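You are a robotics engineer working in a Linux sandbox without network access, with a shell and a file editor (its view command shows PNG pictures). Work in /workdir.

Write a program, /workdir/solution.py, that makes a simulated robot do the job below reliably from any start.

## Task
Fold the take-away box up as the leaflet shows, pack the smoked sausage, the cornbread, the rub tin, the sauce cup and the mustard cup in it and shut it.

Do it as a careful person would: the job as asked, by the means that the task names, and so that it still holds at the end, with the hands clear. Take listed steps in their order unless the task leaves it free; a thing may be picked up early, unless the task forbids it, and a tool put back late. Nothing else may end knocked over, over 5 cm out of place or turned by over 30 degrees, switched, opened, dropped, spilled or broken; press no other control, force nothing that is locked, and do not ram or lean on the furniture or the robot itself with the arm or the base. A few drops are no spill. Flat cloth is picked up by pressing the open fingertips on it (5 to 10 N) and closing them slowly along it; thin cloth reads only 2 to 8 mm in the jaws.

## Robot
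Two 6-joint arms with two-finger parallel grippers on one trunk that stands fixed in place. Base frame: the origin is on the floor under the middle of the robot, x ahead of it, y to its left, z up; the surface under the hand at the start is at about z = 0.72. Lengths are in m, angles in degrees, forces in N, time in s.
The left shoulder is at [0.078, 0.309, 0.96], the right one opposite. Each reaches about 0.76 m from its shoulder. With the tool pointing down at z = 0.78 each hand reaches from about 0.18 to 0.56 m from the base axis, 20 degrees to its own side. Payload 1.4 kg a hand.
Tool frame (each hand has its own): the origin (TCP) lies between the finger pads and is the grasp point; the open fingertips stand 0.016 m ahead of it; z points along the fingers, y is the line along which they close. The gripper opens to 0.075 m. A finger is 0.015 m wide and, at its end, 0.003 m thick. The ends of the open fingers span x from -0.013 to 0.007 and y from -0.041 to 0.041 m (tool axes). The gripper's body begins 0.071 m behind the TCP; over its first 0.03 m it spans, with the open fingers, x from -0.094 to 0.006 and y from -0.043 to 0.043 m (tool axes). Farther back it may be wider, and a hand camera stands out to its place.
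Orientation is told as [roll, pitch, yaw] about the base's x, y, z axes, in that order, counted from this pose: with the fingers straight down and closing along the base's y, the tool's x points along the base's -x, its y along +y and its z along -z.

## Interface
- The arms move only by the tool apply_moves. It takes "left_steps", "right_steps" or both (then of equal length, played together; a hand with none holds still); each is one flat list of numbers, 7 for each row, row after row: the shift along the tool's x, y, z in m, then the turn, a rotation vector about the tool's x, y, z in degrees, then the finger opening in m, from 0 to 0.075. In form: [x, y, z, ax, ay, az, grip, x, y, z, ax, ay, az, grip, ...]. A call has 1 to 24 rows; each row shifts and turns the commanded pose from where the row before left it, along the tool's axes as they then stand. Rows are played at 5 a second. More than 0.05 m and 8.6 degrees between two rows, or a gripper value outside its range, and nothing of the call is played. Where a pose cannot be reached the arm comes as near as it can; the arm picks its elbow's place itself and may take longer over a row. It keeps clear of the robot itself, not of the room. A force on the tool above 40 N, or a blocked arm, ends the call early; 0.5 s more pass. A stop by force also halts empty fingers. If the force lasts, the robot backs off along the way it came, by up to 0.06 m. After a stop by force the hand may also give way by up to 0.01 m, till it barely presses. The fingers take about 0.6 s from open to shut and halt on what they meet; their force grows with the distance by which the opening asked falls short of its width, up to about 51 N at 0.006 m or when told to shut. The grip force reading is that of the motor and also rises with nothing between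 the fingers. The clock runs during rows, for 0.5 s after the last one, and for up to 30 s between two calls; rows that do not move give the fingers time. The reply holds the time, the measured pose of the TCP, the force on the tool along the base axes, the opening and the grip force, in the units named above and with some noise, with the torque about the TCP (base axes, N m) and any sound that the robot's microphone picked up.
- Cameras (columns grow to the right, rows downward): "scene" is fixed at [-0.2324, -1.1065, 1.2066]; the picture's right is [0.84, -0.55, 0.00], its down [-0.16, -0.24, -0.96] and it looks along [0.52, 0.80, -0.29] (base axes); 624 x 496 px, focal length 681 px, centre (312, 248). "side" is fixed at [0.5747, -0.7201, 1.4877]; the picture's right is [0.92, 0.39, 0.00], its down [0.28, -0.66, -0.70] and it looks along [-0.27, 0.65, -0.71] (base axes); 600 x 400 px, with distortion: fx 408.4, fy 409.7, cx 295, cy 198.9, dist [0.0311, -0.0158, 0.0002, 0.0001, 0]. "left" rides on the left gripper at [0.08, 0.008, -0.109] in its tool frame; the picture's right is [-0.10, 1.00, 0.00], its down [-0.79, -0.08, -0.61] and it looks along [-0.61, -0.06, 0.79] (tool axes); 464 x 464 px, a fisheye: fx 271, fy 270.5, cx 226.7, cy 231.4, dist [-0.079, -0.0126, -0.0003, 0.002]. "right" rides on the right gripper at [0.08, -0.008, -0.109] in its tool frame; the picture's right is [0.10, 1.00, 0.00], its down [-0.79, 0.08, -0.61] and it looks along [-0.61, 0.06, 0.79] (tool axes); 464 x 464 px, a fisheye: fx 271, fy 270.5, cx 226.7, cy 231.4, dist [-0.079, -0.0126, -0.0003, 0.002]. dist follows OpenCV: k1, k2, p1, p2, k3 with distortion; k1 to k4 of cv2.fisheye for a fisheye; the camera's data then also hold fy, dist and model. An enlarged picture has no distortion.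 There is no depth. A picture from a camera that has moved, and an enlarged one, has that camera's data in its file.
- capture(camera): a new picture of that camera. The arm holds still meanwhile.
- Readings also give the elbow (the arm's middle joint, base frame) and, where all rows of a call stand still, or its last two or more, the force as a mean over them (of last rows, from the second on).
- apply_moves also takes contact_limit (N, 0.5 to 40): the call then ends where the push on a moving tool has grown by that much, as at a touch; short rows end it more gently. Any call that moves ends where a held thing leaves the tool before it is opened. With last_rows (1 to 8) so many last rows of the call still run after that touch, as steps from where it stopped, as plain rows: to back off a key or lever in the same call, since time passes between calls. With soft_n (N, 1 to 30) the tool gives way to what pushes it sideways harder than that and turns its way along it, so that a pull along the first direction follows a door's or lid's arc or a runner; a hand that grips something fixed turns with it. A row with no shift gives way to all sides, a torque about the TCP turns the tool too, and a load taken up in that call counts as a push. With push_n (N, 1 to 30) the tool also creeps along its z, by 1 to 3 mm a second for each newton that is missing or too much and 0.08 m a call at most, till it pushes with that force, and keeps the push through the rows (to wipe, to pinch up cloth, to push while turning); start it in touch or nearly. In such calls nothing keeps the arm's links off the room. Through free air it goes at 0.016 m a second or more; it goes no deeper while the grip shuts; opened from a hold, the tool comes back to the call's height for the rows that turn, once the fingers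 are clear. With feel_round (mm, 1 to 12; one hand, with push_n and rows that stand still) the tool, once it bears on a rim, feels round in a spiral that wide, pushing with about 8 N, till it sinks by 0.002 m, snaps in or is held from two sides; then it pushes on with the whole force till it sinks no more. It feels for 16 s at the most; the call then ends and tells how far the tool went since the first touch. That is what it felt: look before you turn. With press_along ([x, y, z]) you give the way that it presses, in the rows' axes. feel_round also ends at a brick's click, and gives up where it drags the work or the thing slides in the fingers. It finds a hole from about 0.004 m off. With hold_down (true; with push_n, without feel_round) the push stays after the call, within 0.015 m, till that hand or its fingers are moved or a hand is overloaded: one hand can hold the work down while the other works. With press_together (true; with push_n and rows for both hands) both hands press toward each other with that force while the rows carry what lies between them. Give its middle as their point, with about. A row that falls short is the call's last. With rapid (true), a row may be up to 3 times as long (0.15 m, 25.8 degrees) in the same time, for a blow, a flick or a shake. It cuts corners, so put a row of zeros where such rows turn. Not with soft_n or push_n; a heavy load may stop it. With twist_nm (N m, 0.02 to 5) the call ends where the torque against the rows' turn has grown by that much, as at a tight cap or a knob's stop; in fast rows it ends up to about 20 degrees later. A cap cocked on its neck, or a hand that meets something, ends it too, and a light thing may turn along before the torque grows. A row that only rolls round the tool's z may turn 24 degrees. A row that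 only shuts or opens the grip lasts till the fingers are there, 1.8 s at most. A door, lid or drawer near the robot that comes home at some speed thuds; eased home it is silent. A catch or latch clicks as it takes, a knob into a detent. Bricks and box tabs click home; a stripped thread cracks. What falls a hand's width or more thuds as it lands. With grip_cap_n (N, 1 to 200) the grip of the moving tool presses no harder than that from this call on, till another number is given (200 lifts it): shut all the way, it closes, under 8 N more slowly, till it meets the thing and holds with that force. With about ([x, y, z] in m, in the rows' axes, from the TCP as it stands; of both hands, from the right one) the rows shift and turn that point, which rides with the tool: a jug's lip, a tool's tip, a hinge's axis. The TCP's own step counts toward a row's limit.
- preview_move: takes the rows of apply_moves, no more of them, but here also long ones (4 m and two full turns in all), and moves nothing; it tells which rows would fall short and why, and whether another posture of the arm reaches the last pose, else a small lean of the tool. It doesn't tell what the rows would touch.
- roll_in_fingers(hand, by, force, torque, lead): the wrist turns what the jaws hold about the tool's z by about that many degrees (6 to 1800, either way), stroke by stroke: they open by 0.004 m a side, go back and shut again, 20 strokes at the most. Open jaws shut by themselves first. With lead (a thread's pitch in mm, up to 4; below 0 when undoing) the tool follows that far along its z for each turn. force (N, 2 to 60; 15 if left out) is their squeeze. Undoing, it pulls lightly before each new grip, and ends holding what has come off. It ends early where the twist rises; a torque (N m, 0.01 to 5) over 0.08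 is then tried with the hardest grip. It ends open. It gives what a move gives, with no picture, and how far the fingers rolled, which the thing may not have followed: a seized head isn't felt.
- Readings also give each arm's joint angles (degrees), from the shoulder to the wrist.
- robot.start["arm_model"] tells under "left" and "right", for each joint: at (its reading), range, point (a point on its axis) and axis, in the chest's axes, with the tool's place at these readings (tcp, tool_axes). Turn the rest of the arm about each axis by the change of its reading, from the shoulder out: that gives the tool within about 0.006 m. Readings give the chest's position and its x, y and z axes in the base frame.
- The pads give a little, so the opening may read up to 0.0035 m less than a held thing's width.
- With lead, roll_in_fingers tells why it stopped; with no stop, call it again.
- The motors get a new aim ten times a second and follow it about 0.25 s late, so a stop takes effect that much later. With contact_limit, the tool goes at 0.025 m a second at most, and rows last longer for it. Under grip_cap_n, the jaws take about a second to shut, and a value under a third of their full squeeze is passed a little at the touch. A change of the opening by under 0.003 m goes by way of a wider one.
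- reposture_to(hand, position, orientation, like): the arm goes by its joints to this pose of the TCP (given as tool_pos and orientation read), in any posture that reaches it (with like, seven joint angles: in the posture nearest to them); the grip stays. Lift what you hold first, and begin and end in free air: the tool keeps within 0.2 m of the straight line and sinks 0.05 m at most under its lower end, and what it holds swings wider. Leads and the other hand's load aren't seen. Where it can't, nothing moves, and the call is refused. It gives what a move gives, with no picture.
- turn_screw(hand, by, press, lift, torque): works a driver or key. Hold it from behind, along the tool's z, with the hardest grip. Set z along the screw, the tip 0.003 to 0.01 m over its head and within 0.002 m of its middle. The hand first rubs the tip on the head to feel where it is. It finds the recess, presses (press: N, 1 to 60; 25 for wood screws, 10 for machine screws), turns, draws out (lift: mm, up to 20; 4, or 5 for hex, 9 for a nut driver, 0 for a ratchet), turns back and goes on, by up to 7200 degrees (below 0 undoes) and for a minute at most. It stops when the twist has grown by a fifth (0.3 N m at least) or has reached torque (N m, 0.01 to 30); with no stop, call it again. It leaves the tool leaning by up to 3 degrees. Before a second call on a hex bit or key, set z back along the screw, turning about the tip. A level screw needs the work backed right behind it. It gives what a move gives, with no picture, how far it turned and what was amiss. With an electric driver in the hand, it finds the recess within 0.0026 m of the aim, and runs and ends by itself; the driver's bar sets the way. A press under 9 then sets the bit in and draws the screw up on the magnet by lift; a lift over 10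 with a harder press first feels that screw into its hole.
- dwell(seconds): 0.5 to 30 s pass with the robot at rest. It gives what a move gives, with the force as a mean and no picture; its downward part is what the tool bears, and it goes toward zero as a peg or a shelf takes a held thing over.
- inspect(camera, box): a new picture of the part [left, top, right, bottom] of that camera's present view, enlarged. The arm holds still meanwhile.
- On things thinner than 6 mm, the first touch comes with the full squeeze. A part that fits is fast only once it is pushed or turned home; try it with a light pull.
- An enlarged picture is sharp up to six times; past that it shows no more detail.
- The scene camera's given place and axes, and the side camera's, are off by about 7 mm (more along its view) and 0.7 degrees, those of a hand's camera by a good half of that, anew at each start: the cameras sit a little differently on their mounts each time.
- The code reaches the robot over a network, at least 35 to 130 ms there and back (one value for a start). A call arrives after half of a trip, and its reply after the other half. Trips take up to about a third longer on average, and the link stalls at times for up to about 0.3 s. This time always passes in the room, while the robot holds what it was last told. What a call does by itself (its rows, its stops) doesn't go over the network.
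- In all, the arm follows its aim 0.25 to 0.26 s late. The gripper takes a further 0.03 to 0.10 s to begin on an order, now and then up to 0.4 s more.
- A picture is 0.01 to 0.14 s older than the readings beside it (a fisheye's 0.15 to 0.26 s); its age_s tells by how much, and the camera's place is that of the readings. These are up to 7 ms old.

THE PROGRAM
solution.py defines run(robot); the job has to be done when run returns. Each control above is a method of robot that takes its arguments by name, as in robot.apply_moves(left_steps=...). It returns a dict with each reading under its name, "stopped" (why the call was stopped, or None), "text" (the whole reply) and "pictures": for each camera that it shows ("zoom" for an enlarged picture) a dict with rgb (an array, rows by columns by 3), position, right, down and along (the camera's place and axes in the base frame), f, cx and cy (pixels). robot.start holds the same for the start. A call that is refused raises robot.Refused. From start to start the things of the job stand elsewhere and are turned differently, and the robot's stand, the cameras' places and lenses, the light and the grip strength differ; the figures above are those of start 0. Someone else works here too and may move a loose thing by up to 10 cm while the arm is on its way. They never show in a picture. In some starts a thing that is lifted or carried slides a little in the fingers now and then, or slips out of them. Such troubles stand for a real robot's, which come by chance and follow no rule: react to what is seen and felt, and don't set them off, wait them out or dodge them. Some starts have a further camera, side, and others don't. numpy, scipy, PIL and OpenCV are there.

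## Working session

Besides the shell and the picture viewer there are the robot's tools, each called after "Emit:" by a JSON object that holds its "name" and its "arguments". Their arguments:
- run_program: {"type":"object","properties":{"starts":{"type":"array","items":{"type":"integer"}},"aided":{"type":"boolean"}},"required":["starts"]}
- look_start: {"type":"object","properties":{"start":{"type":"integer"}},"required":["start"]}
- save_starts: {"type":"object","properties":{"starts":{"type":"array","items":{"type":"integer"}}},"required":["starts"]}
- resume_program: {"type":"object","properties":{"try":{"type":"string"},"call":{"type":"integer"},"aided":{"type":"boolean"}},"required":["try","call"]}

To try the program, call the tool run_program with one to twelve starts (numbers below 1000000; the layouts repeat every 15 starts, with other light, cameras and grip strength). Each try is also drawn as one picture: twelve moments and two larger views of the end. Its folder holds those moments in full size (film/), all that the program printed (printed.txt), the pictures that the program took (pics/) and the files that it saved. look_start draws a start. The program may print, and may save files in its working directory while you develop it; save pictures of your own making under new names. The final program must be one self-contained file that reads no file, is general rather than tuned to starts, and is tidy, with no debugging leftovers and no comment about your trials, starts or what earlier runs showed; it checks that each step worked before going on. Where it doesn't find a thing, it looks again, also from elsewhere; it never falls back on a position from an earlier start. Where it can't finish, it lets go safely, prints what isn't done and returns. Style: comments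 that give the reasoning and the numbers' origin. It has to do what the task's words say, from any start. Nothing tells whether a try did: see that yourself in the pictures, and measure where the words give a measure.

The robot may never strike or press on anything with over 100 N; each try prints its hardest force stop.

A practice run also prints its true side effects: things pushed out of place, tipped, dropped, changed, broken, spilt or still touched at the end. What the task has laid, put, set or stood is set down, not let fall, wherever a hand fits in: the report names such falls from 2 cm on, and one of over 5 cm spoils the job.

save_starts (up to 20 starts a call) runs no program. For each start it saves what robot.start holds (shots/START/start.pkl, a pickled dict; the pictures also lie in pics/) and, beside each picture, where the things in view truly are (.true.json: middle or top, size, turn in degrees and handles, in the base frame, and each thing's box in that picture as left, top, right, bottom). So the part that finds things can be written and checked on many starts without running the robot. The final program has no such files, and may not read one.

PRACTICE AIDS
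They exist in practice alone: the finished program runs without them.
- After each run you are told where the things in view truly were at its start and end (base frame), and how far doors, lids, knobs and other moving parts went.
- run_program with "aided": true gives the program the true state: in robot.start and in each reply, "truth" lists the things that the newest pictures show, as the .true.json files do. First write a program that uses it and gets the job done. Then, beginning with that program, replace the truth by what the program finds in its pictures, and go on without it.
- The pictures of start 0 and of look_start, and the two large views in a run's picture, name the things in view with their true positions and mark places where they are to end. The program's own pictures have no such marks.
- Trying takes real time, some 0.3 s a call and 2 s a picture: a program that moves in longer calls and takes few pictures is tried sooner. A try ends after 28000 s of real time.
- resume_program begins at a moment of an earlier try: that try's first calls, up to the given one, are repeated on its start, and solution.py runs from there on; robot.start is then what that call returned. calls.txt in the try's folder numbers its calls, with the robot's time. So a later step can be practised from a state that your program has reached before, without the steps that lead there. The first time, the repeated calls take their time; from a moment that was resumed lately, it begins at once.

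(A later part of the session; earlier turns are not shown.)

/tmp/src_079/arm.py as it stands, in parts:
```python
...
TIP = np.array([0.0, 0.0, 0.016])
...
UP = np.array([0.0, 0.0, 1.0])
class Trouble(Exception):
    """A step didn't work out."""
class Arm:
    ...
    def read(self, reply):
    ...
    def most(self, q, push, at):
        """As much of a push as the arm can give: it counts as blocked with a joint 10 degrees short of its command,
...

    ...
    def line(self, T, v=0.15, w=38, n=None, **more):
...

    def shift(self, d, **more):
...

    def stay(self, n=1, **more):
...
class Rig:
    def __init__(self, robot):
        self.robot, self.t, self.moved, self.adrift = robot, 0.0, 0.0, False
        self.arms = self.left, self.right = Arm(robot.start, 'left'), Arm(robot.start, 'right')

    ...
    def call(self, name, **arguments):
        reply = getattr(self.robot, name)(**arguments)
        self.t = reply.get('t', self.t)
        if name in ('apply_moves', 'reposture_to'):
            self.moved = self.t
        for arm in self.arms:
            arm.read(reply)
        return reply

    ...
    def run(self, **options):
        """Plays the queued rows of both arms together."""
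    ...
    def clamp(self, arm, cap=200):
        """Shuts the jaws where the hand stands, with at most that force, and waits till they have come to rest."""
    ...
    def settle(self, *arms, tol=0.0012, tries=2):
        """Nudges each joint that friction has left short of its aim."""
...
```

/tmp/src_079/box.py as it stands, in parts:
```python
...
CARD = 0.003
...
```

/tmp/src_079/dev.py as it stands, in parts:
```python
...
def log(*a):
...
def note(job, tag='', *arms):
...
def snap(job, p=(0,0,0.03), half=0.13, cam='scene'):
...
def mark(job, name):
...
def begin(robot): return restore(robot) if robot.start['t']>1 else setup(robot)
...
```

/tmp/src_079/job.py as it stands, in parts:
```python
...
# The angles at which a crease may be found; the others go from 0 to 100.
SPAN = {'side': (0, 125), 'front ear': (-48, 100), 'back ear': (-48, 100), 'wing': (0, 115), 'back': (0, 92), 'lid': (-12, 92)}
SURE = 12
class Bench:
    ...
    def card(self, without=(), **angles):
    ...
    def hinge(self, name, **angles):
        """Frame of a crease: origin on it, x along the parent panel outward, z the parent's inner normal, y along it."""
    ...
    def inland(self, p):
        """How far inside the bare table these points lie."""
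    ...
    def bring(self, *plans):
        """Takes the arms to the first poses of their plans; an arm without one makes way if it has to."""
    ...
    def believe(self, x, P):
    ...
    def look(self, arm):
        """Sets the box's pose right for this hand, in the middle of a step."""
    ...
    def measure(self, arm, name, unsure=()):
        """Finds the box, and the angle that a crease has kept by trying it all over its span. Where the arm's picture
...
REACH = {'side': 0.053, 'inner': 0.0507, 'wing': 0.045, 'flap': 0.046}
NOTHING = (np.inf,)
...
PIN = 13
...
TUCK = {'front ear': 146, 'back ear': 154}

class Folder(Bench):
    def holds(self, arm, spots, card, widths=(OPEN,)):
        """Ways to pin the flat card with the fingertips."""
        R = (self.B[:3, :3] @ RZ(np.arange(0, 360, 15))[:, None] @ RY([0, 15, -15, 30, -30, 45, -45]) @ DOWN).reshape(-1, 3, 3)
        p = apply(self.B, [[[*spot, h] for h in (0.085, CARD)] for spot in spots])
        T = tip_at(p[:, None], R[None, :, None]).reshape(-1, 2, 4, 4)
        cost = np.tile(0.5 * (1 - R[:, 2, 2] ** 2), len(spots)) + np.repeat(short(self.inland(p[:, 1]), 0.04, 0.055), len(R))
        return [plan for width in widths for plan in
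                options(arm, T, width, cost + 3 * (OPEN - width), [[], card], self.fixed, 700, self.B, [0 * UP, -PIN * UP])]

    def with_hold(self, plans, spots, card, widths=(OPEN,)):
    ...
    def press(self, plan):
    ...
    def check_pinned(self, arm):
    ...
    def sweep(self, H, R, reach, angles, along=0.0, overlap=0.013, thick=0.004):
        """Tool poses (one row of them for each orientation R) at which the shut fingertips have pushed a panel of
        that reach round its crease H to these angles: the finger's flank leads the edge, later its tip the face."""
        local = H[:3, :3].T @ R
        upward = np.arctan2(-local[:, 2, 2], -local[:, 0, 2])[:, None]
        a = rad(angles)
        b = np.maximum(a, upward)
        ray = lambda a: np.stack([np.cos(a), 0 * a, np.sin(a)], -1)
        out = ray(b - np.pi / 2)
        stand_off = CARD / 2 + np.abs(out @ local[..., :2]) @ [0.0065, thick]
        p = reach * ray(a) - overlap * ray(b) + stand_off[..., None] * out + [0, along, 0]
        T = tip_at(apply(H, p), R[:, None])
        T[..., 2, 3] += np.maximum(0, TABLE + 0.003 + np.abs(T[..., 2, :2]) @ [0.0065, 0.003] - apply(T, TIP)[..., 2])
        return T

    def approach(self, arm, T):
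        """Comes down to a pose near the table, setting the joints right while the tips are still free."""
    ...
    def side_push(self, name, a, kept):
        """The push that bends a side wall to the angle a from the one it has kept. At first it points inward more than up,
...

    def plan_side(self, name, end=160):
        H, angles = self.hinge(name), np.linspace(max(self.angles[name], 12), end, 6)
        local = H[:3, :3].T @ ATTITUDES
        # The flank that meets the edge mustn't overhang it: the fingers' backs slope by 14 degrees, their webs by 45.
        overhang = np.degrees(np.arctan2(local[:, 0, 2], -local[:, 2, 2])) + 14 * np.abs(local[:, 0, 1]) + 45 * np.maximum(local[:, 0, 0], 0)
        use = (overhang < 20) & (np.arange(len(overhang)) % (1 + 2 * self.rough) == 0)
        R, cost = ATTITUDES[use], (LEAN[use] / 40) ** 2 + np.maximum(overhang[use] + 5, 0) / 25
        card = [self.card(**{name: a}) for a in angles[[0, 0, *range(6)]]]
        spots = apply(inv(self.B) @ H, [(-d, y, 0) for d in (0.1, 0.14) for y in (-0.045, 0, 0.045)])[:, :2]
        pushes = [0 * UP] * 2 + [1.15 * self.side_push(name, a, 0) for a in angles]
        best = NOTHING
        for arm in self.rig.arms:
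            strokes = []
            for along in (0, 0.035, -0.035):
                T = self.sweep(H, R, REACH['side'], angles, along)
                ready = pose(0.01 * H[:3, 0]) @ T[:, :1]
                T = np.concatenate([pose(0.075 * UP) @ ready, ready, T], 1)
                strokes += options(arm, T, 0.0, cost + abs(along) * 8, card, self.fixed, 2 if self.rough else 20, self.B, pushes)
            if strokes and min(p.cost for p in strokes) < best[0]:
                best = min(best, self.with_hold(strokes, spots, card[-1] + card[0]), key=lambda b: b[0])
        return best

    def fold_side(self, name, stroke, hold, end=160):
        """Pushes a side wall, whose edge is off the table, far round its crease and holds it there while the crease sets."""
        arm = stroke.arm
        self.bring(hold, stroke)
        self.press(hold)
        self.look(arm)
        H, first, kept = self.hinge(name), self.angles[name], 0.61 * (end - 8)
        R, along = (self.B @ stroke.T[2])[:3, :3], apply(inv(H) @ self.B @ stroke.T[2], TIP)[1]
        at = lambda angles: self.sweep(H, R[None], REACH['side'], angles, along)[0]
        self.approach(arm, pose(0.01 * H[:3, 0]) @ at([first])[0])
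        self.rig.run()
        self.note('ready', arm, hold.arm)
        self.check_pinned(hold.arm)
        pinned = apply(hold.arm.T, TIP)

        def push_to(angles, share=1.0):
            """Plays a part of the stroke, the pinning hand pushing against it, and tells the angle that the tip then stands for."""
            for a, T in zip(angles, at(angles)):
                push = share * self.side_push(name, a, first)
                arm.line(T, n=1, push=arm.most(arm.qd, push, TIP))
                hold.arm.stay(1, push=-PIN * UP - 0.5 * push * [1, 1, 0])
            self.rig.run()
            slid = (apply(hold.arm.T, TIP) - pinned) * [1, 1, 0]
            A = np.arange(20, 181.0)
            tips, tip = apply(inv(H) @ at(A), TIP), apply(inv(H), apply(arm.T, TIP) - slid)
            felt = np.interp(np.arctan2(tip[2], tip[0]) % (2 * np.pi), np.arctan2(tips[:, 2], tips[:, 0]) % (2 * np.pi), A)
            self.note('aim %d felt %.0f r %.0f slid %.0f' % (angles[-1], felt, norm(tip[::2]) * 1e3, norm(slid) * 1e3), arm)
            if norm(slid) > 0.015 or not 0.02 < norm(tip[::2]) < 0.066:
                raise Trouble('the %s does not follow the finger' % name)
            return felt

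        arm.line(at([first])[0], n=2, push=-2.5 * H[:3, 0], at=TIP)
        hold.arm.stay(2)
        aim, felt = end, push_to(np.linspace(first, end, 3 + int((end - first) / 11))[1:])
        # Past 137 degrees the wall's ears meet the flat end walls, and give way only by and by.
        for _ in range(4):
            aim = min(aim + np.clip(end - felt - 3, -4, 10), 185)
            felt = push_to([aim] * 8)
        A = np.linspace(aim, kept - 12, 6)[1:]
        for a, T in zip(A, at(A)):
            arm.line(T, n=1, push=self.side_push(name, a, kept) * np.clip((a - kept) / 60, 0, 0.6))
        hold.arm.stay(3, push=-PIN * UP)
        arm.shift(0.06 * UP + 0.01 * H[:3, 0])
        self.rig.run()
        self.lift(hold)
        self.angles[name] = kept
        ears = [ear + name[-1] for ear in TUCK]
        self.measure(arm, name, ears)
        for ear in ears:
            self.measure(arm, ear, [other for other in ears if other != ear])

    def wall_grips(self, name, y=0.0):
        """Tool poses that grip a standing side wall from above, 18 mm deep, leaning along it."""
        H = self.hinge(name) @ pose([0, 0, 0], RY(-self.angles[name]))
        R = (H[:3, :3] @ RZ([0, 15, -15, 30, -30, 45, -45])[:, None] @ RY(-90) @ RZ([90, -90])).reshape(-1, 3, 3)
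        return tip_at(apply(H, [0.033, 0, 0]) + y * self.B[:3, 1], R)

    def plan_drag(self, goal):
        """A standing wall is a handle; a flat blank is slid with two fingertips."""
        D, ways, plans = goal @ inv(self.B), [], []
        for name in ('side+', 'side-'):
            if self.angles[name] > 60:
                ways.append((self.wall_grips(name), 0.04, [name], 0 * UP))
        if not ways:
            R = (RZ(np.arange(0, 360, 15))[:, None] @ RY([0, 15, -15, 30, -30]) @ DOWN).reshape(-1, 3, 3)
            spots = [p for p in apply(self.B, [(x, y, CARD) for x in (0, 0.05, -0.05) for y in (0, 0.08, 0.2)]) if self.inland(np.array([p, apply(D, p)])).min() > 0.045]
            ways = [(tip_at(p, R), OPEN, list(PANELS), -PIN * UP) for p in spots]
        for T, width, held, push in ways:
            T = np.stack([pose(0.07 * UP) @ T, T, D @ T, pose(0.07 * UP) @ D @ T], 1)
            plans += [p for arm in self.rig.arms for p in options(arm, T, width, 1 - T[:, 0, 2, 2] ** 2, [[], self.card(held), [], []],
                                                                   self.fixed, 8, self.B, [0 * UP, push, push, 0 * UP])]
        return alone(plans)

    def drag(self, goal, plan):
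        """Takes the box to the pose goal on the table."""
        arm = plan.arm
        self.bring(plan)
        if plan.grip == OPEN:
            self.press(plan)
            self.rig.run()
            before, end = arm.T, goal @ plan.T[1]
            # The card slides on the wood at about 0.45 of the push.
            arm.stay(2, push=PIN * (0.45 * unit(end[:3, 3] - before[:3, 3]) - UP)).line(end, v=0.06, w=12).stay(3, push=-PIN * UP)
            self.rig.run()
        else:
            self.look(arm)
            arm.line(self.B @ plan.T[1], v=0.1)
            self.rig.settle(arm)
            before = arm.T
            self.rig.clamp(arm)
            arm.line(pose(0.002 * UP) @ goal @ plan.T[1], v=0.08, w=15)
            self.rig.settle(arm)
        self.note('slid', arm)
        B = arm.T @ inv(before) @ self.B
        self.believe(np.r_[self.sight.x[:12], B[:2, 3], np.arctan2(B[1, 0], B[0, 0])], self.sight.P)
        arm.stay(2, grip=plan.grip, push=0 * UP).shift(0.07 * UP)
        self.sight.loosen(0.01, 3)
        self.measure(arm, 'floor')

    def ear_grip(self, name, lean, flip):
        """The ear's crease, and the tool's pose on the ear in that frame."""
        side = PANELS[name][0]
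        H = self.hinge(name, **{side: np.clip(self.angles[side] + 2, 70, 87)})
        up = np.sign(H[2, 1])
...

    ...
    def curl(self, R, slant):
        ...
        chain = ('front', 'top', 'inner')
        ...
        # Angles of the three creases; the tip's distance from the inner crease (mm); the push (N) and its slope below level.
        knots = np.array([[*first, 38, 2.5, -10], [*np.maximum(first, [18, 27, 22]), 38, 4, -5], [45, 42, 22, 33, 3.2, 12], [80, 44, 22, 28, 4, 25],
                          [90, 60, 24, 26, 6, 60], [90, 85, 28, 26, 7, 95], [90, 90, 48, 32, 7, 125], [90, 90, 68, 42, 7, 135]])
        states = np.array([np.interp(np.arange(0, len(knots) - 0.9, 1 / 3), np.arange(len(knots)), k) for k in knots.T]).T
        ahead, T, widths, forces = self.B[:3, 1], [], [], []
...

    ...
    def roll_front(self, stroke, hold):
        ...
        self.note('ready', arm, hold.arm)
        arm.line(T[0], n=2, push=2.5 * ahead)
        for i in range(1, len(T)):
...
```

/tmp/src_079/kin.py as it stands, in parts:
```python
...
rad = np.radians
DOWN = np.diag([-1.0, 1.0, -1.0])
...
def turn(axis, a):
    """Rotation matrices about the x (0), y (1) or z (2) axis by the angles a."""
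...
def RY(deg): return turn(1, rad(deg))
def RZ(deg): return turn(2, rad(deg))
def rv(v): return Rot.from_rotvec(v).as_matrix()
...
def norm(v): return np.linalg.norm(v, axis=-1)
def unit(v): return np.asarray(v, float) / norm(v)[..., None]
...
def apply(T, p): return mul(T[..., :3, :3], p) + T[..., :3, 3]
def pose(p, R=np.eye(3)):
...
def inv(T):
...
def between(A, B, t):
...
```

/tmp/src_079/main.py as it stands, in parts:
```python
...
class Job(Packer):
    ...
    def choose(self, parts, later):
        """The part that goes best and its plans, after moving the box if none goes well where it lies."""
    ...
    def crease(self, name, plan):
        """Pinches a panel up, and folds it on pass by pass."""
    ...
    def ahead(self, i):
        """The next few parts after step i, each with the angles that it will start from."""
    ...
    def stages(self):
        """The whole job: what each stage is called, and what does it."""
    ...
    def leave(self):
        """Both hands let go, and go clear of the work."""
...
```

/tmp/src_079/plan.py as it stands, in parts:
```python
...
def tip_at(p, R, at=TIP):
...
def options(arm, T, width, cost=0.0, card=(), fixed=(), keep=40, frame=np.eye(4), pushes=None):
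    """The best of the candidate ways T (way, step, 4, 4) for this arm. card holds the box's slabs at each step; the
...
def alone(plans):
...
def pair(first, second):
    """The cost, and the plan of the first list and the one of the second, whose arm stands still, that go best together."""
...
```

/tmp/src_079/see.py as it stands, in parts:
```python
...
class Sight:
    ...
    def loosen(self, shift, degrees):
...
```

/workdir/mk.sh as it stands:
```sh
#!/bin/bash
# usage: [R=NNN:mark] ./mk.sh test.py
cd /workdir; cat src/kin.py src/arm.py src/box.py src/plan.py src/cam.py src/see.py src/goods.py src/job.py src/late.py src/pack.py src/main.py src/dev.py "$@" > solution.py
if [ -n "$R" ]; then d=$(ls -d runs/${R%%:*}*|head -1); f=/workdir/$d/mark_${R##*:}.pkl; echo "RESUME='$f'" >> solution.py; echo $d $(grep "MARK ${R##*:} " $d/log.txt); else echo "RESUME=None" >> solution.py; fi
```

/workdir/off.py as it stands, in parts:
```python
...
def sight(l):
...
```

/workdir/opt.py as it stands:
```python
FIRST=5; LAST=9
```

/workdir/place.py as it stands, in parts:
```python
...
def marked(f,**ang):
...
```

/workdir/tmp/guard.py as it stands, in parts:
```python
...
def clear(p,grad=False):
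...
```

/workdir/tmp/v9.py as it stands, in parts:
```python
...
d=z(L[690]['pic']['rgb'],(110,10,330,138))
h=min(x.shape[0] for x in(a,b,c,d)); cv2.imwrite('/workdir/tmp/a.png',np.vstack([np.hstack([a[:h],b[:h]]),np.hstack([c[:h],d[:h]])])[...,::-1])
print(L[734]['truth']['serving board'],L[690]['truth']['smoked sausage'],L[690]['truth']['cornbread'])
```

```bash
cd /workdir && python - <<'E'
s=open('src/job.py').read()
a=s.index("    def fold_side(self"); b=s.index("    def wall_grips(self")
s=s[:a]+'''    def fold_side(self, name, stroke, hold, end=160):
        """Pushes a side wall, whose edge is off the table, far round its crease and holds it there while the crease sets.
        The finger goes by steps, never far ahead of the wall: else it slides down the wall's face to the crease."""
        arm = stroke.arm
        self.bring(hold, stroke)
        self.press(hold)
        self.look(arm)
        H, first, kept = self.hinge(name), self.angles[name], 0.61 * (end - 8)
        R, along = (self.B @ stroke.T[2])[:3, :3], apply(inv(H) @ self.B @ stroke.T[2], TIP)[1]
        at = lambda angles: self.side_stroke(H, R[None], angles, along)[0]
        self.approach(arm, pose(0.01 * H[:3, 0]) @ at([first])[0])
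        self.rig.run()
        self.note('ready', arm, hold.arm)
        self.check_pinned(hold.arm)
        pinned = apply(hold.arm.T, TIP)
        # For every angle: where the tip belongs, the way up the face that it bears on, and the way in which it pushes.
        grid, fingers = np.arange(186.0), -H[:3, :3].T @ R[:, 2]
        faces = rad(np.maximum(grid, np.degrees(np.arctan2(fingers[2], fingers[0]))))
        tips, ups, ons = apply(at(grid), TIP), ray(faces) @ H[:3, :3].T, ray(faces + np.pi / 2) @ H[:3, :3].T
        arm.line(at([first])[0], n=2, push=-2.5 * H[:3, 0], at=TIP)
        hold.arm.stay(2)
        aim, felt, lift, extra, held = first, int(first), 0.0, 0.0, 0
        for _ in range(20):
            angles = np.linspace(aim, min(felt + 26, end + 6), 4)[[1, 2, 3, 3] + [3] * 3 * (held > 0)]
            for aim, T in zip(angles, at(angles)):
                i = int(min(aim, felt + 15))
                push = self.side_push(name, i, first) + extra * ons[i]
                arm.line(pose(lift * ups[i]) @ T, n=1, push=arm.most(arm.qd, push, TIP))
                hold.arm.stay(1, push=-PIN * UP - 0.4 * push * [1, 1, 0])
            self.rig.run()
            slid = max((pinned - apply(hold.arm.T, TIP)) @ H[:3, 0], 0)
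            beyond = apply(arm.T, TIP) + slid * H[:3, 0] - tips
            felt = int(max(np.argmax(np.r_[(beyond * ons).sum(1) < 0, True]) - 1, first))
            low = -beyond[felt] @ ups[felt]
            self.note('aim %d felt %d low %.0f lift %.0f extra %.1f slid %.0f' % (aim, felt, low * 1e3, lift * 1e3, extra, slid * 1e3), arm)
            if slid > 0.02 or low > 0.032 or felt > max(aim + 30, 0) or felt > 174:
                raise Trouble('the %s does not follow the finger' % name)
            lift = np.clip(lift + 0.6 * low * (felt > 30), -0.008, 0.02)
            extra = np.clip(extra + 0.15 * (min(aim - 8, end) - felt), -3 - 9 * (held > 0), 12)
            # Past 137 degrees the wall's ears meet the flat end walls, and give way only by and by.
            held += felt > end - 8
            if held > 3:
                break
        A = np.linspace(min(aim, felt), kept - 12, 6)[1:]
        for a, T in zip(A, at(A)):
            arm.line(T, n=1, push=self.side_push(name, a, kept) * np.clip((a - kept) / 60, 0, 0.6))
        hold.arm.stay(3, push=-PIN * UP)
        arm.shift(0.06 * UP + 0.01 * H[:3, 0])
        self.rig.run()
        self.lift(hold)
        self.angles[name] = kept
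        ears = [ear + name[-1] for ear in TUCK]
        self.measure(arm, name, ears)
        for ear in ears:
            self.measure(arm, ear, [other for other in ears if other != ear])

'''+s[b:]
s=s.replace('''    def plan_side(self, name, end=160):''','''    def side_stroke(self, H, R, angles, along):
        """The finger reaches well down the wall so as not to slip over it, and in the end seeks the longer lever."""
        overlap = np.interp(angles, [15, 40, 95, 130], [0.013, 0.018, 0.018, 0.011])
        return self.sweep(H, R, REACH['side'], angles, along, overlap[:, None])

    def plan_side(self, name, end=160):''')
s=s.replace("T = self.sweep(H, R, REACH['side'], angles, along)\n","T = self.side_stroke(H, R, angles, along)\n")
s=s.replace("        ray = lambda a: np.stack([np.cos(a), 0 * a, np.sin(a)], -1)\n","")
s=s.replace('''

class Folder(Bench):''','''

def ray(a):
    """In a crease's frame, the way that a panel points at that angle (radians)."""
    return np.stack([np.cos(a), 0 * a, np.sin(a)], -1)


class Folder(Bench):''')
a=s.index("    def plan_drag(self"); b=s.index("    def ear_grip(self")
s=s[:a]+'''    def plan_drag(self, goal):
        """A standing wall is a handle. A flat blank is slid by both hands, one on its floor and one on its lid."""
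        D, walls = goal @ inv(self.B), [name for name in ('side+', 'side-') if self.angles[name] > 60]

        def ways(arm, T, width, card, push):
            T = np.stack([pose(0.07 * UP) @ T, T, D @ T, pose(0.07 * UP) @ D @ T], 1)
            return options(arm, T, width, 1 - T[:, 0, 2, 2] ** 2, [[], card, [], []], self.fixed, 30, self.B, np.outer([0, push, push, 0], -UP))

        if walls:
            return alone([plan for name in walls for arm in self.rig.arms for plan in ways(arm, self.wall_grips(name), 0.04, self.card([name]), 0)])
        R = (RZ(np.arange(0, 360, 20))[:, None] @ RY([0, 15, -15, 30, -30, 45, -45]) @ DOWN).reshape(-1, 3, 3)
        ends = []
        for ys in ((-0.05, 0.01), (0.16, 0.23)):
            spots = apply(self.B, [(x, y, CARD) for x in (0, 0.06, -0.06) for y in ys])
            spots = spots[np.minimum(self.inland(spots), self.inland(apply(D, spots))) > 0.02]
            ends.append(tip_at(spots[:, None], R).reshape(-1, 4, 4))
        if not all(map(len, ends)):
            return NOTHING
        arms = self.rig.arms if self.B[1, 1] < 0 else self.rig.arms[::-1]
        return pair(*[ways(arm, T, 0.0, self.card(), PIN) for arm, T in zip(arms, ends)])

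    def drag(self, goal, *plans):
        """Takes the box to the pose goal on the table."""
        self.bring(*plans)
        arm = plans[0].arm
        if len(plans) == 2:
            for plan in plans:
                self.press(plan)
            self.rig.run()
            for plan in plans:
                self.check_pinned(plan.arm)
            before = np.array([apply(plan.arm.T, TIP) for plan in plans])
            n = 2 + int(max(norm((goal @ plan.T[1] - self.B @ plan.T[1])[:3, 3]) for plan in plans) / 0.01)
            for plan in plans:
                # The card slides on the wood at about 0.45 of the push, and the pads on the card at 0.65.
                way = between(self.B, goal, np.arange(1, n + 1) / n) @ plan.T[1]
                plan.arm.stay(2, push=PIN * (0.35 * unit(apply(way[-1], TIP) - apply(plan.arm.aim, TIP)) - UP))
                for T in way:
                    plan.arm.line(T, n=1)
                plan.arm.stay(3, push=-PIN * UP)
            self.rig.run()
            after = np.array([apply(plan.arm.T, TIP) for plan in plans])
            R = turn(2, np.angle((after[1] - after[0]) @ [1, 1j, 0] / ((before[1] - before[0]) @ [1, 1j, 0])))
            D = pose(after.mean(0) - R @ before.mean(0), R)
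        else:
            self.look(arm)
            arm.line(self.B @ plans[0].T[1], v=0.1)
            self.rig.settle(arm)
            before = arm.T
            self.rig.clamp(arm)
            arm.line(pose(0.002 * UP) @ goal @ plans[0].T[1], v=0.08, w=15)
            self.rig.settle(arm)
            D = arm.T @ inv(before) if arm.width > 0.001 else np.eye(4)
        self.note('slid', *[plan.arm for plan in plans])
        B = D @ self.B
        self.believe(np.r_[self.sight.x[:12], B[:2, 3], np.arctan2(B[1, 0], B[0, 0])], self.sight.P)
        for plan in plans:
            plan.arm.stay(2, grip=plan.grip, push=0 * UP).shift(0.07 * UP)
        self.sight.loosen(0.01, 3)
        self.measure(arm, 'floor')

'''+s[b:]
a=s.index("        arm.line(T[0], n=2, push=2.5 * ahead)")
s=s[:a]+'''        self.check_pinned(hold.arm)
        clicks = self.rig.clicks
        arm.line(T[0], n=2, push=2.5 * ahead)
        for i in range(1, len(T)):
            arm.line(T[i], n=1, grip=widths[i], push=forces[i])
            if i % 3 == 0:
                self.rig.run()
                self.note('%s' % states[i].round(), arm)
        middle = [apply(inv(self.B) @ T[-1], TIP)[0], -0.0855, 0.011]
        at = lambda roll: tip_at(apply(self.B, middle), rv(rad(roll) * self.B[:3, 0]) @ T[-1][:3, :3])
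        arm.line(at(0), n=4, grip=0.004, push=0 * UP)
        self.rig.run(grip_cap_n=20)
        self.note('closing', arm)
        snap(self, (0, -.07, .04), .09)
        # The two tabs click into their slots when the wall is squeezed upright and then drawn down (N, degrees, N).
        for cap, roll, push in ((20, 4, 0), (40, 5, 0), (15, 0, 20), (40, -4, 0), (15, -3, 22), (40, 9, 0), (12, 4, 22)):
            if self.rig.clicks >= clicks + 2:
                break
            arm.line(at(roll), n=3, push=arm.most(arm.qd, -push * UP, TIP)).stay(2)
            self.rig.run(grip_cap_n=cap)
            self.note('cap %d roll %d push %d' % (cap, roll, push), arm)
        snap(self, (0, -.07, .04), .09)
        self.rig.call('dwell', seconds=2)
        arm.stay(3, push=0 * UP).stay(1, grip=0.035).shift(0.07 * UP)
        self.rig.run(grip_cap_n=200)
        self.lift(hold)
        if self.rig.clicks < clicks + 2:
            self.angles.update(front=60, top=50, inner=50)
            raise Trouble('the tabs have not clicked home')
        self.angles.update(front=90, top=83, inner=97)
        self.measure(arm, 'floor')
'''
s=s.replace("        states = np.array([np.interp(np.arange(0, len(knots) - 0.9","        knots[:, :3] = np.maximum(knots[:, :3], np.minimum(first, [90, 90, 68]))\n        states = np.array([np.interp(np.arange(0, len(knots) - 0.9")
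s=s.replace("[*np.maximum(first, [18, 27, 22]), 38, 4, -5]","[18, 27, 22, 38, 4, -5]")
open('src/job.py','w').write(s)
def sub(f,a,b):
    s=open(f).read(); assert a in s,(f,a); open(f,'w').write(s.replace(a,b,1))
sub('src/arm.py',"self.robot, self.t, self.moved, self.adrift = robot, 0.0, 0.0, False","self.robot, self.t, self.moved, self.adrift, self.clicks = robot, 0.0, 0.0, False, 0")
sub('src/arm.py',"        self.t = reply.get('t', self.t)\n","        self.t = reply.get('t', self.t)\n        self.clicks += ''.join(re.findall(r'heard:.*', reply['text'])).count('click')\n")
E
grep -rh "heard" runs/055*/log.txt | head -3 | cut -c1-250; cat src/kin.py | sed -n 1,60p | grep -n "def \|^import\|^from"; echo "LAST=9" > opt.py; ./mk.sh t23.py opt.py
cat > tmp/p24.py <<'E'
import sys; sys.path.insert(0,'/workdir'); sys.path.insert(0,'/workdir/tmp')
from place import *
import place,glob
def drag(j,goal,*plan): j.B=goal; out.append('DRAG%d %.1f'%(len(plan),sum(p.cost for p in plan)))
Job.drag=drag
out=[]
def lg(*a): out.append(' '.join(map(str,a)))
place.log=lg
for s in sys.argv[1:]:
    j=marked(sorted(glob.glob('/workdir/runs/0[47][69]_start%s/mark_s0.pkl'%s))[-1]); j.goods={}; t=time.time(); out.clear()
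    parts=['side+','side-']
    while parts:
        try: part,plans=j.choose(parts,j.ahead(0))
        except Trouble as e: out.append('FAIL'); part=parts[0]; plans=[]
        j.angles.update({part:93,'front ear'+part[-1]:-40,'back ear'+part[-1]:-40}); parts.remove(part)
    print('==',s,'%.0fs'%(time.time()-t),'; '.join(out).replace('PLAN ','').replace("'",'').replace(', ','').replace(' ear','E'),flush=True)
E
(timeout 250 python tmp/p24.py 0 2 3 4 5 8 & timeout 250 python tmp/p24.py 9 10 11 12 13 14; wait) 2>&1 | cut -c1-330
```

```text
283 t615 cap 15 roll 0 push 20 l 4,-86,1 e 4,-0,-10 F -1,1,19 w9 g14 | inner=98 top=82  heard: click, click
1:import re
3:import cv2
4:import numpy as np
5:from scipy.linalg import block_diag
6:from scipy.ndimage import gaussian_filter1d as smooth
7:from scipy.spatial.transform import Rotation as Rot
17:def turn(axis, a):
29:def RX(deg): return turn(0, rad(deg))
30:def RY(deg): return turn(1, rad(deg))
31:def RZ(deg): return turn(2, rad(deg))
32:def rv(v): return Rot.from_rotvec(v).as_matrix()
33:def logm(R): return Rot.from_matrix(R).as_rotvec()
34:def norm(v): return np.linalg.norm(v, axis=-1)
35:def unit(v): return np.asarray(v, float) / norm(v)[..., None]
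36:def mul(R, v): return (R @ np.asarray(v, float)[..., None])[..., 0]
37:def apply(T, p): return mul(T[..., :3, :3], p) + T[..., :3, 3]
40:def pose(p, R=np.eye(3)):
47:def inv(T):
52:def between(A, B, t):
57:def frames(q, s):
== 9 106s side+ 36.1 [l]; PLACE 0.8 [0.384 0.105] -127.0; DRAG2 0.0; side- 0.7 [l]; side+ 1.6 [l]
== 0 111s side+ 29.9 [r]; PLACE 0.7 [ 0.422 -0.068] 113.0; DRAG2 0.1; side- 0.6 [r]; side+ 1.3 [r]
== 2 24s side+ 2.6 [r]; side- inf [r]; PLACE 1.9 [ 0.407 -0.018] 146.0; DRAG1 0.0; side- 1.9 [r]
== 10 45s side+ 1.6 [r]; side- 30.0 [r]; PLACE 0.8 [ 0.392 -0.047] 118.0; DRAG1 0.0; side- 0.7 [r]
```

```bash
cd /workdir && pkill -f p24.py; cat > t23.py <<'E'
def main(robot):
    job,rig,L,R=begin(robot); st=job.__dict__.get('phase',1)
    for i,(title,do) in list(enumerate(job.stages()))[st:LAST+1]:
        log('==',title,time.strftime('%H:%M:%S'),'cpu %.0f'%time.process_time()); do(); snap(job,half=.2); job.note('done')
        job.phase=i+1; mark(job,'p%d'%(i+1))
    if LAST>8: job.leave(); snap(job,half=.2); job.note('end')
E
echo "LAST=4" > opt.py; ./mk.sh t23.py opt.py
```

```text
(no output)
```

Emit:
{"name": "run_program", "arguments": {"starts": [15,17,18,9], "aided": true}}

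```text
start 15: the program ran to its end; ended at 1338 s after 728 calls; force stops 2, the hardest at 40 N; side effects: none; picture: runs/080_start15/film.png
truly, at the start (base frame, m): take-away box middle [0.472, 0.021, 0.721], turned 153.0 degrees; smoked sausage middle [0.554, 0.41, 0.739], turned 106.0 degrees; take-away box inside top [0.472, 0.02, 0.723], turned 153.0 degrees; cornbread middle [0.587, 0.294, 0.741], turned 16.0 degrees; rub tin middle [0.291, -0.408, 0.739], turned 91.0 degrees; sauce cup middle [0.461, -0.406, 0.742], turned 91.0 degrees; mustard cup middle [0.376, -0.407, 0.742], turned 91.0 degrees; take-away box lid flap middle [0.323, -0.276, 0.721], turned to 0.0 degrees (shut 90.0, open 0.0); take-away box lid middle [0.371, -0.181, 0.721], turned to 0.0 degrees (shut 90.0, open 0.0); take-away box right lid wing middle [0.264, -0.131, 0.721], turned to 0.0 degrees (shut 90.0, open 0.0); take-away box left lid wing middle [0.474, -0.237, 0.721], turned to 0.0 degrees (shut 90.0, open 0.0); sauce board middle [0.376, -0.407, 0.724], turned 91.0 degrees; take-away box back wall middle [0.42, -0.082, 0.721], turned to -0.0 degrees (shut 90.0, open 0.0); take-away box right back ear middle [0.306, -0.024, 0.721], turned to 0.0 degrees (shut 90.0, open 0.0); take-away box left back ear middle [0.535, -0.139, 0.721], turned to 0.0 degrees (shut 90.0, open 0.0); take-away box right front ear middle [0.41, 0.182, 0.721], turned to -0.0 degrees (shut 90.0, open 0.0)
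truly, at the end (base frame, m): take-away box middle [0.4, 0.013, 0.721], turned -179.0 degrees; smoked sausage middle [0.554, 0.41, 0.739], turned 106.0 degrees; take-away box inside top [0.4, 0.011, 0.723], turned -179.0 degrees; cornbread middle [0.587, 0.294, 0.741], turned 16.0 degrees; rub tin middle [0.289, -0.417, 0.739], turned 94.0 degrees; sauce cup middle [0.46, -0.41, 0.742], turned 92.0 degrees; mustard cup middle [0.375, -0.413, 0.742], turned 92.0 degrees; take-away box wall top middle [0.398, 0.099, 0.775], turned to 83.3 degrees (shut 90.0, open 0.0); take-away box inner wall middle [0.399, 0.095, 0.749], turned to 95.9 degrees (shut 90.0, open 0.0); take-away box front wall middle [0.398, 0.102, 0.748], turned to 89.5 degrees (shut 90.0, open 0.0); take-away box left front ear middle [0.471, 0.1, 0.748], turned to 89.6 degrees (shut 90.0, open 0.0); take-away box right front ear middle [0.326, 0.097, 0.748], turned to 89.6 degrees (shut 90.0, open 0.0); take-away box right back ear middle [0.329, -0.074, 0.748], turned to 90.4 degrees (shut 90.0, open 0.0); take-away box left back ear middle [0.475, -0.072, 0.748], turned to 89.4 degrees (shut 90.0, open 0.0); take-away box back wall middle [0.403, -0.103, 0.722], turned to 0.0 degrees (shut 90.0, open 0.0); take-away box right side middle [0.298, 0.011, 0.748], turned to 89.1 degrees (shut 90.0, open 0.0)
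truly, parts that move: take-away box lid flap turns from 90 (shut) to 0 (open) degrees: 0 at the start, 0 to 1.6 on the way, 1.1 at the end; take-away box lid turns from 90 (shut) to 0 (open) degrees: 0 at the start, -0.2 to 2.2 on the way, -0 at the end; take-away box right lid wing turns from 90 (shut) to 0 (open) degrees: 0 at the start, 0 to 0.2 on the way, 0.2 at the end; take-away box left lid wing turns from 90 (shut) to 0 (open) degrees: 0 at the start, 0 to 0.7 on the way, 0.5 at the end; take-away box back wall turns from 90 (shut) to 0 (open) degrees: -0 at the start, -1.2 to 1.6 on the way, 0 at the end; take-away box right back ear turns from 90 (shut) to 0 (open) degrees: 0 at the start, -73.3 to 157.2 on the way, 90.4 at the end; take-away box left back ear turns from 90 (shut) to 0 (open) degrees: 0 at the start, -58.6 to 155.5 on the way, 89.4 at the end; take-away box right front ear turns from 90 (shut) to 0 (open) degrees: -0 at the start, -66.4 to 142.5 on the way, 89.6 at the end

start 17: the program ran to its end; ended at 1173 s after 669 calls; force stops 1, the hardest at 40 N; side effects: none; picture: runs/080_start17/film.png
truly, at the start (base frame, m): take-away box middle [0.483, -0.03, 0.721], turned 171.0 degrees; smoked sausage middle [0.509, 0.403, 0.739], turned 150.0 degrees; take-away box inside top [0.483, -0.031, 0.723], turned 171.0 degrees; cornbread middle [0.613, 0.342, 0.741], turned 60.0 degrees; rub tin middle [0.737, -0.39, 0.739], turned -78.0 degrees; sauce cup middle [0.571, -0.425, 0.742], turned -78.0 degrees; mustard cup middle [0.654, -0.407, 0.742], turned -78.0 degrees; serving board middle [0.548, 0.38, 0.725], turned 60.0 degrees; take-away box lid flap middle [0.432, -0.358, 0.721], turned to 0.0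 degrees (shut 90.0, open 0.0); smoker lid middle [0.161, 0.799, 0.872], turned to -0.0 degrees (shut 0.0, open 102.0); take-away box right lid wing middle [0.332, -0.239, 0.721], turned to 0.0 degrees (shut 90.0, open 0.0); take-away box lid middle [0.448, -0.253, 0.721], turned to 0.0 degrees (shut 90.0, open 0.0); take-away box inner wall middle [0.51, 0.143, 0.721], turned to -0.0 degrees (shut 90.0, open 0.0); take-away box right front ear middle [0.374, 0.103, 0.721], turned to -0.0 degrees (shut 90.0, open 0.0); smoker chimney cap middle [0.287, 0.916, 0.954], turned to 100.0 degrees (shut 0.0, open 100.0)
truly, at the end (base frame, m): take-away box middle [0.424, 0.0, 0.721], turned -180.0 degrees; smoked sausage middle [0.509, 0.403, 0.739], turned 150.0 degrees; take-away box inside top [0.424, -0.002, 0.723], turned -180.0 degrees; cornbread middle [0.613, 0.342, 0.741], turned 60.0 degrees; rub tin middle [0.737, -0.39, 0.739], turned -78.0 degrees; sauce cup middle [0.571, -0.425, 0.742], turned -78.0 degrees; mustard cup middle [0.654, -0.408, 0.742], turned -78.0 degrees; take-away box inner wall middle [0.424, 0.153, 0.759], turned to 5.4 degrees (shut 90.0, open 0.0); take-away box right front ear middle [0.348, 0.088, 0.751], turned to 85.4 degrees (shut 90.0, open 0.0); take-away box wall top middle [0.424, 0.143, 0.732], turned to 57.2 degrees (shut 90.0, open 0.0); take-away box front wall middle [0.424, 0.115, 0.725], turned to 7.4 degrees (shut 90.0, open 0.0); take-away box left front ear middle [0.497, 0.089, 0.749], turned to 82.9 degrees (shut 90.0, open 0.0); take-away box right side middle [0.319, 0.0, 0.748], turned to 83.8 degrees (shut 90.0, open 0.0); take-away box left side middle [0.526, 0.0, 0.748], turned to 88.0 degrees (shut 90.0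, open 0.0); take-away box lid flap middle [0.424, -0.333, 0.722], turned to 0.1 degrees (shut 90.0, open 0.0); take-away box right lid wing middle [0.306, -0.23, 0.722], turned to 0.2 degrees (shut 90.0, open 0.0)
truly, parts that move: take-away box lid flap turns from 90 (shut) to 0 (open) degrees: 0 at the start, 0 to 0.1 on the way, 0.1 at the end; smoker lid turns from 0 (shut) to 102 (open) degrees: -0 at the start, -0 to -0 on the way, -0 at the end; take-away box right lid wing turns from 90 (shut) to 0 (open) degrees: 0 at the start, 0 to 0.2 on the way, 0.2 at the end; take-away box lid turns from 90 (shut) to 0 (open) degrees: 0 at the start, -0.1 to 0.9 on the way, -0 at the end; take-away box inner wall turns from 90 (shut) to 0 (open) degrees: -0 at the start, -0.1 to 16.8 on the way, 5.4 at the end; take-away box right front ear turns from 90 (shut) to 0 (open) degrees: -0 at the start, -71.3 to 146.2 on the way, 85.4 at the end; smoker chimney cap turns from 0 (shut) to 100 (open) degrees: 100 at the start, 100 to 100 on the way, 100 at the end; take-away box left lid wing turns from 90 (shut) to 0 (open) degrees: 0 at the start, 0 to 0.2 on the way, 0.2 at the end

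start 18: the program ran to its end; ended at 1007 s after 538 calls; force stops 1, the hardest at 40 N; side effects: none; picture: runs/080_start18/film.png
truly, at the start (base frame, m): take-away box middle [0.501, -0.132, 0.721], turned 7.0 degrees; smoked sausage middle [0.395, 0.356, 0.739], turned -142.0 degrees; take-away box inside top [0.5, -0.13, 0.723], turned 7.0 degrees; cornbread middle [0.489, 0.43, 0.741], turned 128.0 degrees; rub tin middle [0.57, -0.42, 0.739], turned -87.0 degrees; sauce cup middle [0.4, -0.428, 0.742], turned -87.0 degrees; mustard cup middle [0.485, -0.424, 0.742], turned -87.0 degrees; serving board middle [0.43, 0.384, 0.725], turned 128.0 degrees; sauce board middle [0.485, -0.424, 0.724], turned -87.0 degrees; take-away box lid flap middle [0.463, 0.198, 0.721], turned to 0.0 degrees (shut 90.0, open 0.0); take-away box left front ear middle [0.387, -0.261, 0.721], turned to -0.0 degrees (shut 90.0, open 0.0); smoker lid middle [0.161, 0.799, 0.872], turned to -0.0 degrees (shut 0.0, open 102.0); take-away box inner wall middle [0.521, -0.306, 0.721], turned to 0.0 degrees (shut 90.0, open 0.0); take-away box left lid wing middle [0.357, 0.083, 0.721], turned to 0.0 degrees (shut 90.0, open 0.0); take-away box lid middle [0.475, 0.093, 0.721], turned to 0.0 degrees (shut 90.0, open 0.0); take-away box wall top middle [0.517, -0.277, 0.721], turned to -0.0 degrees (shut 90.0, open 0.0)
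truly, at the end (base frame, m): take-away box middle [0.401, -0.103, 0.722], turned -1.0 degrees; smoked sausage middle [0.395, 0.356, 0.739], turned -142.0 degrees; take-away box inside top [0.401, -0.102, 0.723], turned -1.0 degrees; cornbread middle [0.489, 0.43, 0.741], turned 128.0 degrees; rub tin middle [0.57, -0.42, 0.739], turned -87.0 degrees; sauce cup middle [0.4, -0.428, 0.742], turned -87.0 degrees; mustard cup middle [0.485, -0.424, 0.742], turned -87.0 degrees; take-away box right side middle [0.503, -0.105, 0.748], turned to 90.0 degrees (shut 90.0, open 0.0); take-away box right back ear middle [0.523, 0.003, 0.748], turned to -39.3 degrees (shut 90.0, open 0.0); take-away box back wall middle [0.403, 0.012, 0.721], turned to 0.0 degrees (shut 90.0, open 0.0); take-away box right front ear middle [0.472, -0.193, 0.748], turned to 85.4 degrees (shut 90.0, open 0.0); take-away box left back ear middle [0.331, -0.016, 0.748], turned to 89.7 degrees (shut 90.0, open 0.0); take-away box left side middle [0.3, -0.102, 0.748], turned to 90.6 degrees (shut 90.0, open 0.0); take-away box left front ear middle [0.328, -0.191, 0.748], turned to 83.6 degrees (shut 90.0, open 0.0); take-away box front wall middle [0.399, -0.219, 0.722], turned to -0.0 degrees (shut 90.0, open 0.0); take-away box lid middle [0.405, 0.123, 0.721], turned to -0.0 degrees (shut 90.0, open 0.0)
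truly, parts that move: take-away box lid flap turns from 90 (shut) to 0 (open) degrees: 0 at the start, 0 to 0.3 on the way, 0.2 at the end; take-away box left front ear turns from 90 (shut) to 0 (open) degrees: -0 at the start, -77.2 to 145.7 on the way, 83.6 at the end; smoker lid turns from 0 (shut) to 102 (open) degrees: -0 at the start, -0 to -0 on the way, -0 at the end; take-away box inner wall turns from 90 (shut) to 0 (open) degrees: 0 at the start, 0 to 0 on the way, -0 at the end; take-away box left lid wing turns from 90 (shut) to 0 (open) degrees: 0 at the start, 0 to 0.9 on the way, 0.6 at the end; take-away box lid turns from 90 (shut) to 0 (open) degrees: 0 at the start, -0.1 to 0.2 on the way, -0 at the end; take-away box wall top turns from 90 (shut) to 0 (open) degrees: -0 at the start, -0 to 0.6 on the way, 0.6 at the end; take-away box front wall turns from 90 (shut) to 0 (open) degrees: -0 at the start, -0.1 to 0.4 on the way, -0 at the end

start 9: the program ran to its end; ended at 590 s after 346 calls; force stops 1, the hardest at 40 N; side effects: none; picture: runs/080_start9/film.png
truly, at the start (base frame, m): take-away box middle [0.44, 0.123, 0.721], turned 175.0 degrees; smoked sausage middle [0.539, 0.421, 0.739], turned -49.0 degrees; take-away box inside top [0.44, 0.122, 0.723], turned 175.0 degrees; cornbread middle [0.46, 0.512, 0.741], turned -139.0 degrees; rub tin middle [0.431, -0.297, 0.739], turned 87.0 degrees; sauce cup middle [0.601, -0.305, 0.742], turned 87.0 degrees; mustard cup middle [0.516, -0.301, 0.742], turned 87.0 degrees; take-away box lid middle [0.42, -0.102, 0.721], turned to 0.0 degrees (shut 90.0, open 0.0); take-away box right lid wing middle [0.302, -0.095, 0.721], turned to 0.0 degrees (shut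 90.0, open 0.0); take-away box lid flap middle [0.41, -0.207, 0.721], turned to 0.0 degrees (shut 90.0, open 0.0); take-away box back wall middle [0.429, 0.008, 0.721], turned to -0.0 degrees (shut 90.0, open 0.0); take-away box right back ear middle [0.302, 0.02, 0.721], turned to 0.0 degrees (shut 90.0, open 0.0); take-away box left lid wing middle [0.536, -0.116, 0.721], turned to 0.0 degrees (shut 90.0, open 0.0); sauce board middle [0.516, -0.301, 0.724], turned 87.0 degrees; take-away box right side middle [0.312, 0.135, 0.721], turned to -0.0 degrees (shut 90.0, open 0.0); take-away box right front ear middle [0.323, 0.25, 0.721], turned to -0.0 degrees (shut 90.0, open 0.0)
truly, at the end (base frame, m): take-away box middle [0.417, 0.082, 0.721], turned -143.0 degrees; smoked sausage middle [0.539, 0.421, 0.739], turned -49.0 degrees; take-away box inside top [0.419, 0.08, 0.723], turned -143.0 degrees; cornbread middle [0.46, 0.512, 0.741], turned -139.0 degrees; rub tin middle [0.433, -0.31, 0.739], turned 90.0 degrees; sauce cup middle [0.603, -0.308, 0.742], turned 91.0 degrees; mustard cup middle [0.518, -0.309, 0.742], turned 91.0 degrees; take-away box right front ear middle [0.247, 0.098, 0.73], turned to 0.0 degrees (shut 90.0, open 0.0); take-away box wall top middle [0.33, 0.198, 0.722], turned to -0.0 degrees (shut 90.0, open 0.0); take-away box inner wall middle [0.313, 0.222, 0.722], turned to -0.0 degrees (shut 90.0, open 0.0); take-away box front wall middle [0.348, 0.174, 0.722], turned to 0.0 degrees (shut 90.0, open 0.0); take-away box right side middle [0.316, 0.006, 0.73], turned to 18.1 degrees (shut 90.0, open 0.0); take-away box left front ear middle [0.445, 0.24, 0.749], turned to -34.3 degrees (shut 90.0, open 0.0); take-away box left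 side middle [0.498, 0.142, 0.748], turned to 92.5 degrees (shut 90.0, open 0.0); take-away box right back ear middle [0.385, -0.086, 0.73], turned to 0.1 degrees (shut 90.0, open 0.0); take-away box back wall middle [0.487, -0.011, 0.722], turned to 0.0 degrees (shut 90.0, open 0.0)
truly, parts that move: take-away box lid turns from 90 (shut) to 0 (open) degrees: 0 at the start, -0.1 to 0.1 on the way, -0 at the end; take-away box right lid wing turns from 90 (shut) to 0 (open) degrees: 0 at the start, 0 to 0.6 on the way, 0.5 at the end; take-away box lid flap turns from 90 (shut) to 0 (open) degrees: 0 at the start, 0 to 0.5 on the way, 0.5 at the end; take-away box back wall turns from 90 (shut) to 0 (open) degrees: -0 at the start, -0.1 to 0.1 on the way, 0 at the end; take-away box right back ear turns from 90 (shut) to 0 (open) degrees: 0 at the start, 0 to 0.1 on the way, 0.1 at the end; take-away box left lid wing turns from 90 (shut) to 0 (open) degrees: 0 at the start, 0 to 0.3 on the way, 0.3 at the end; take-away box right side turns from 90 (shut) to 0 (open) degrees: -0 at the start, -0 to 39 on the way, 18.1 at the end; take-away box right front ear turns from 90 (shut) to 0 (open) degrees: -0 at the start, -0 to 0.1 on the way, 0 at the end
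```

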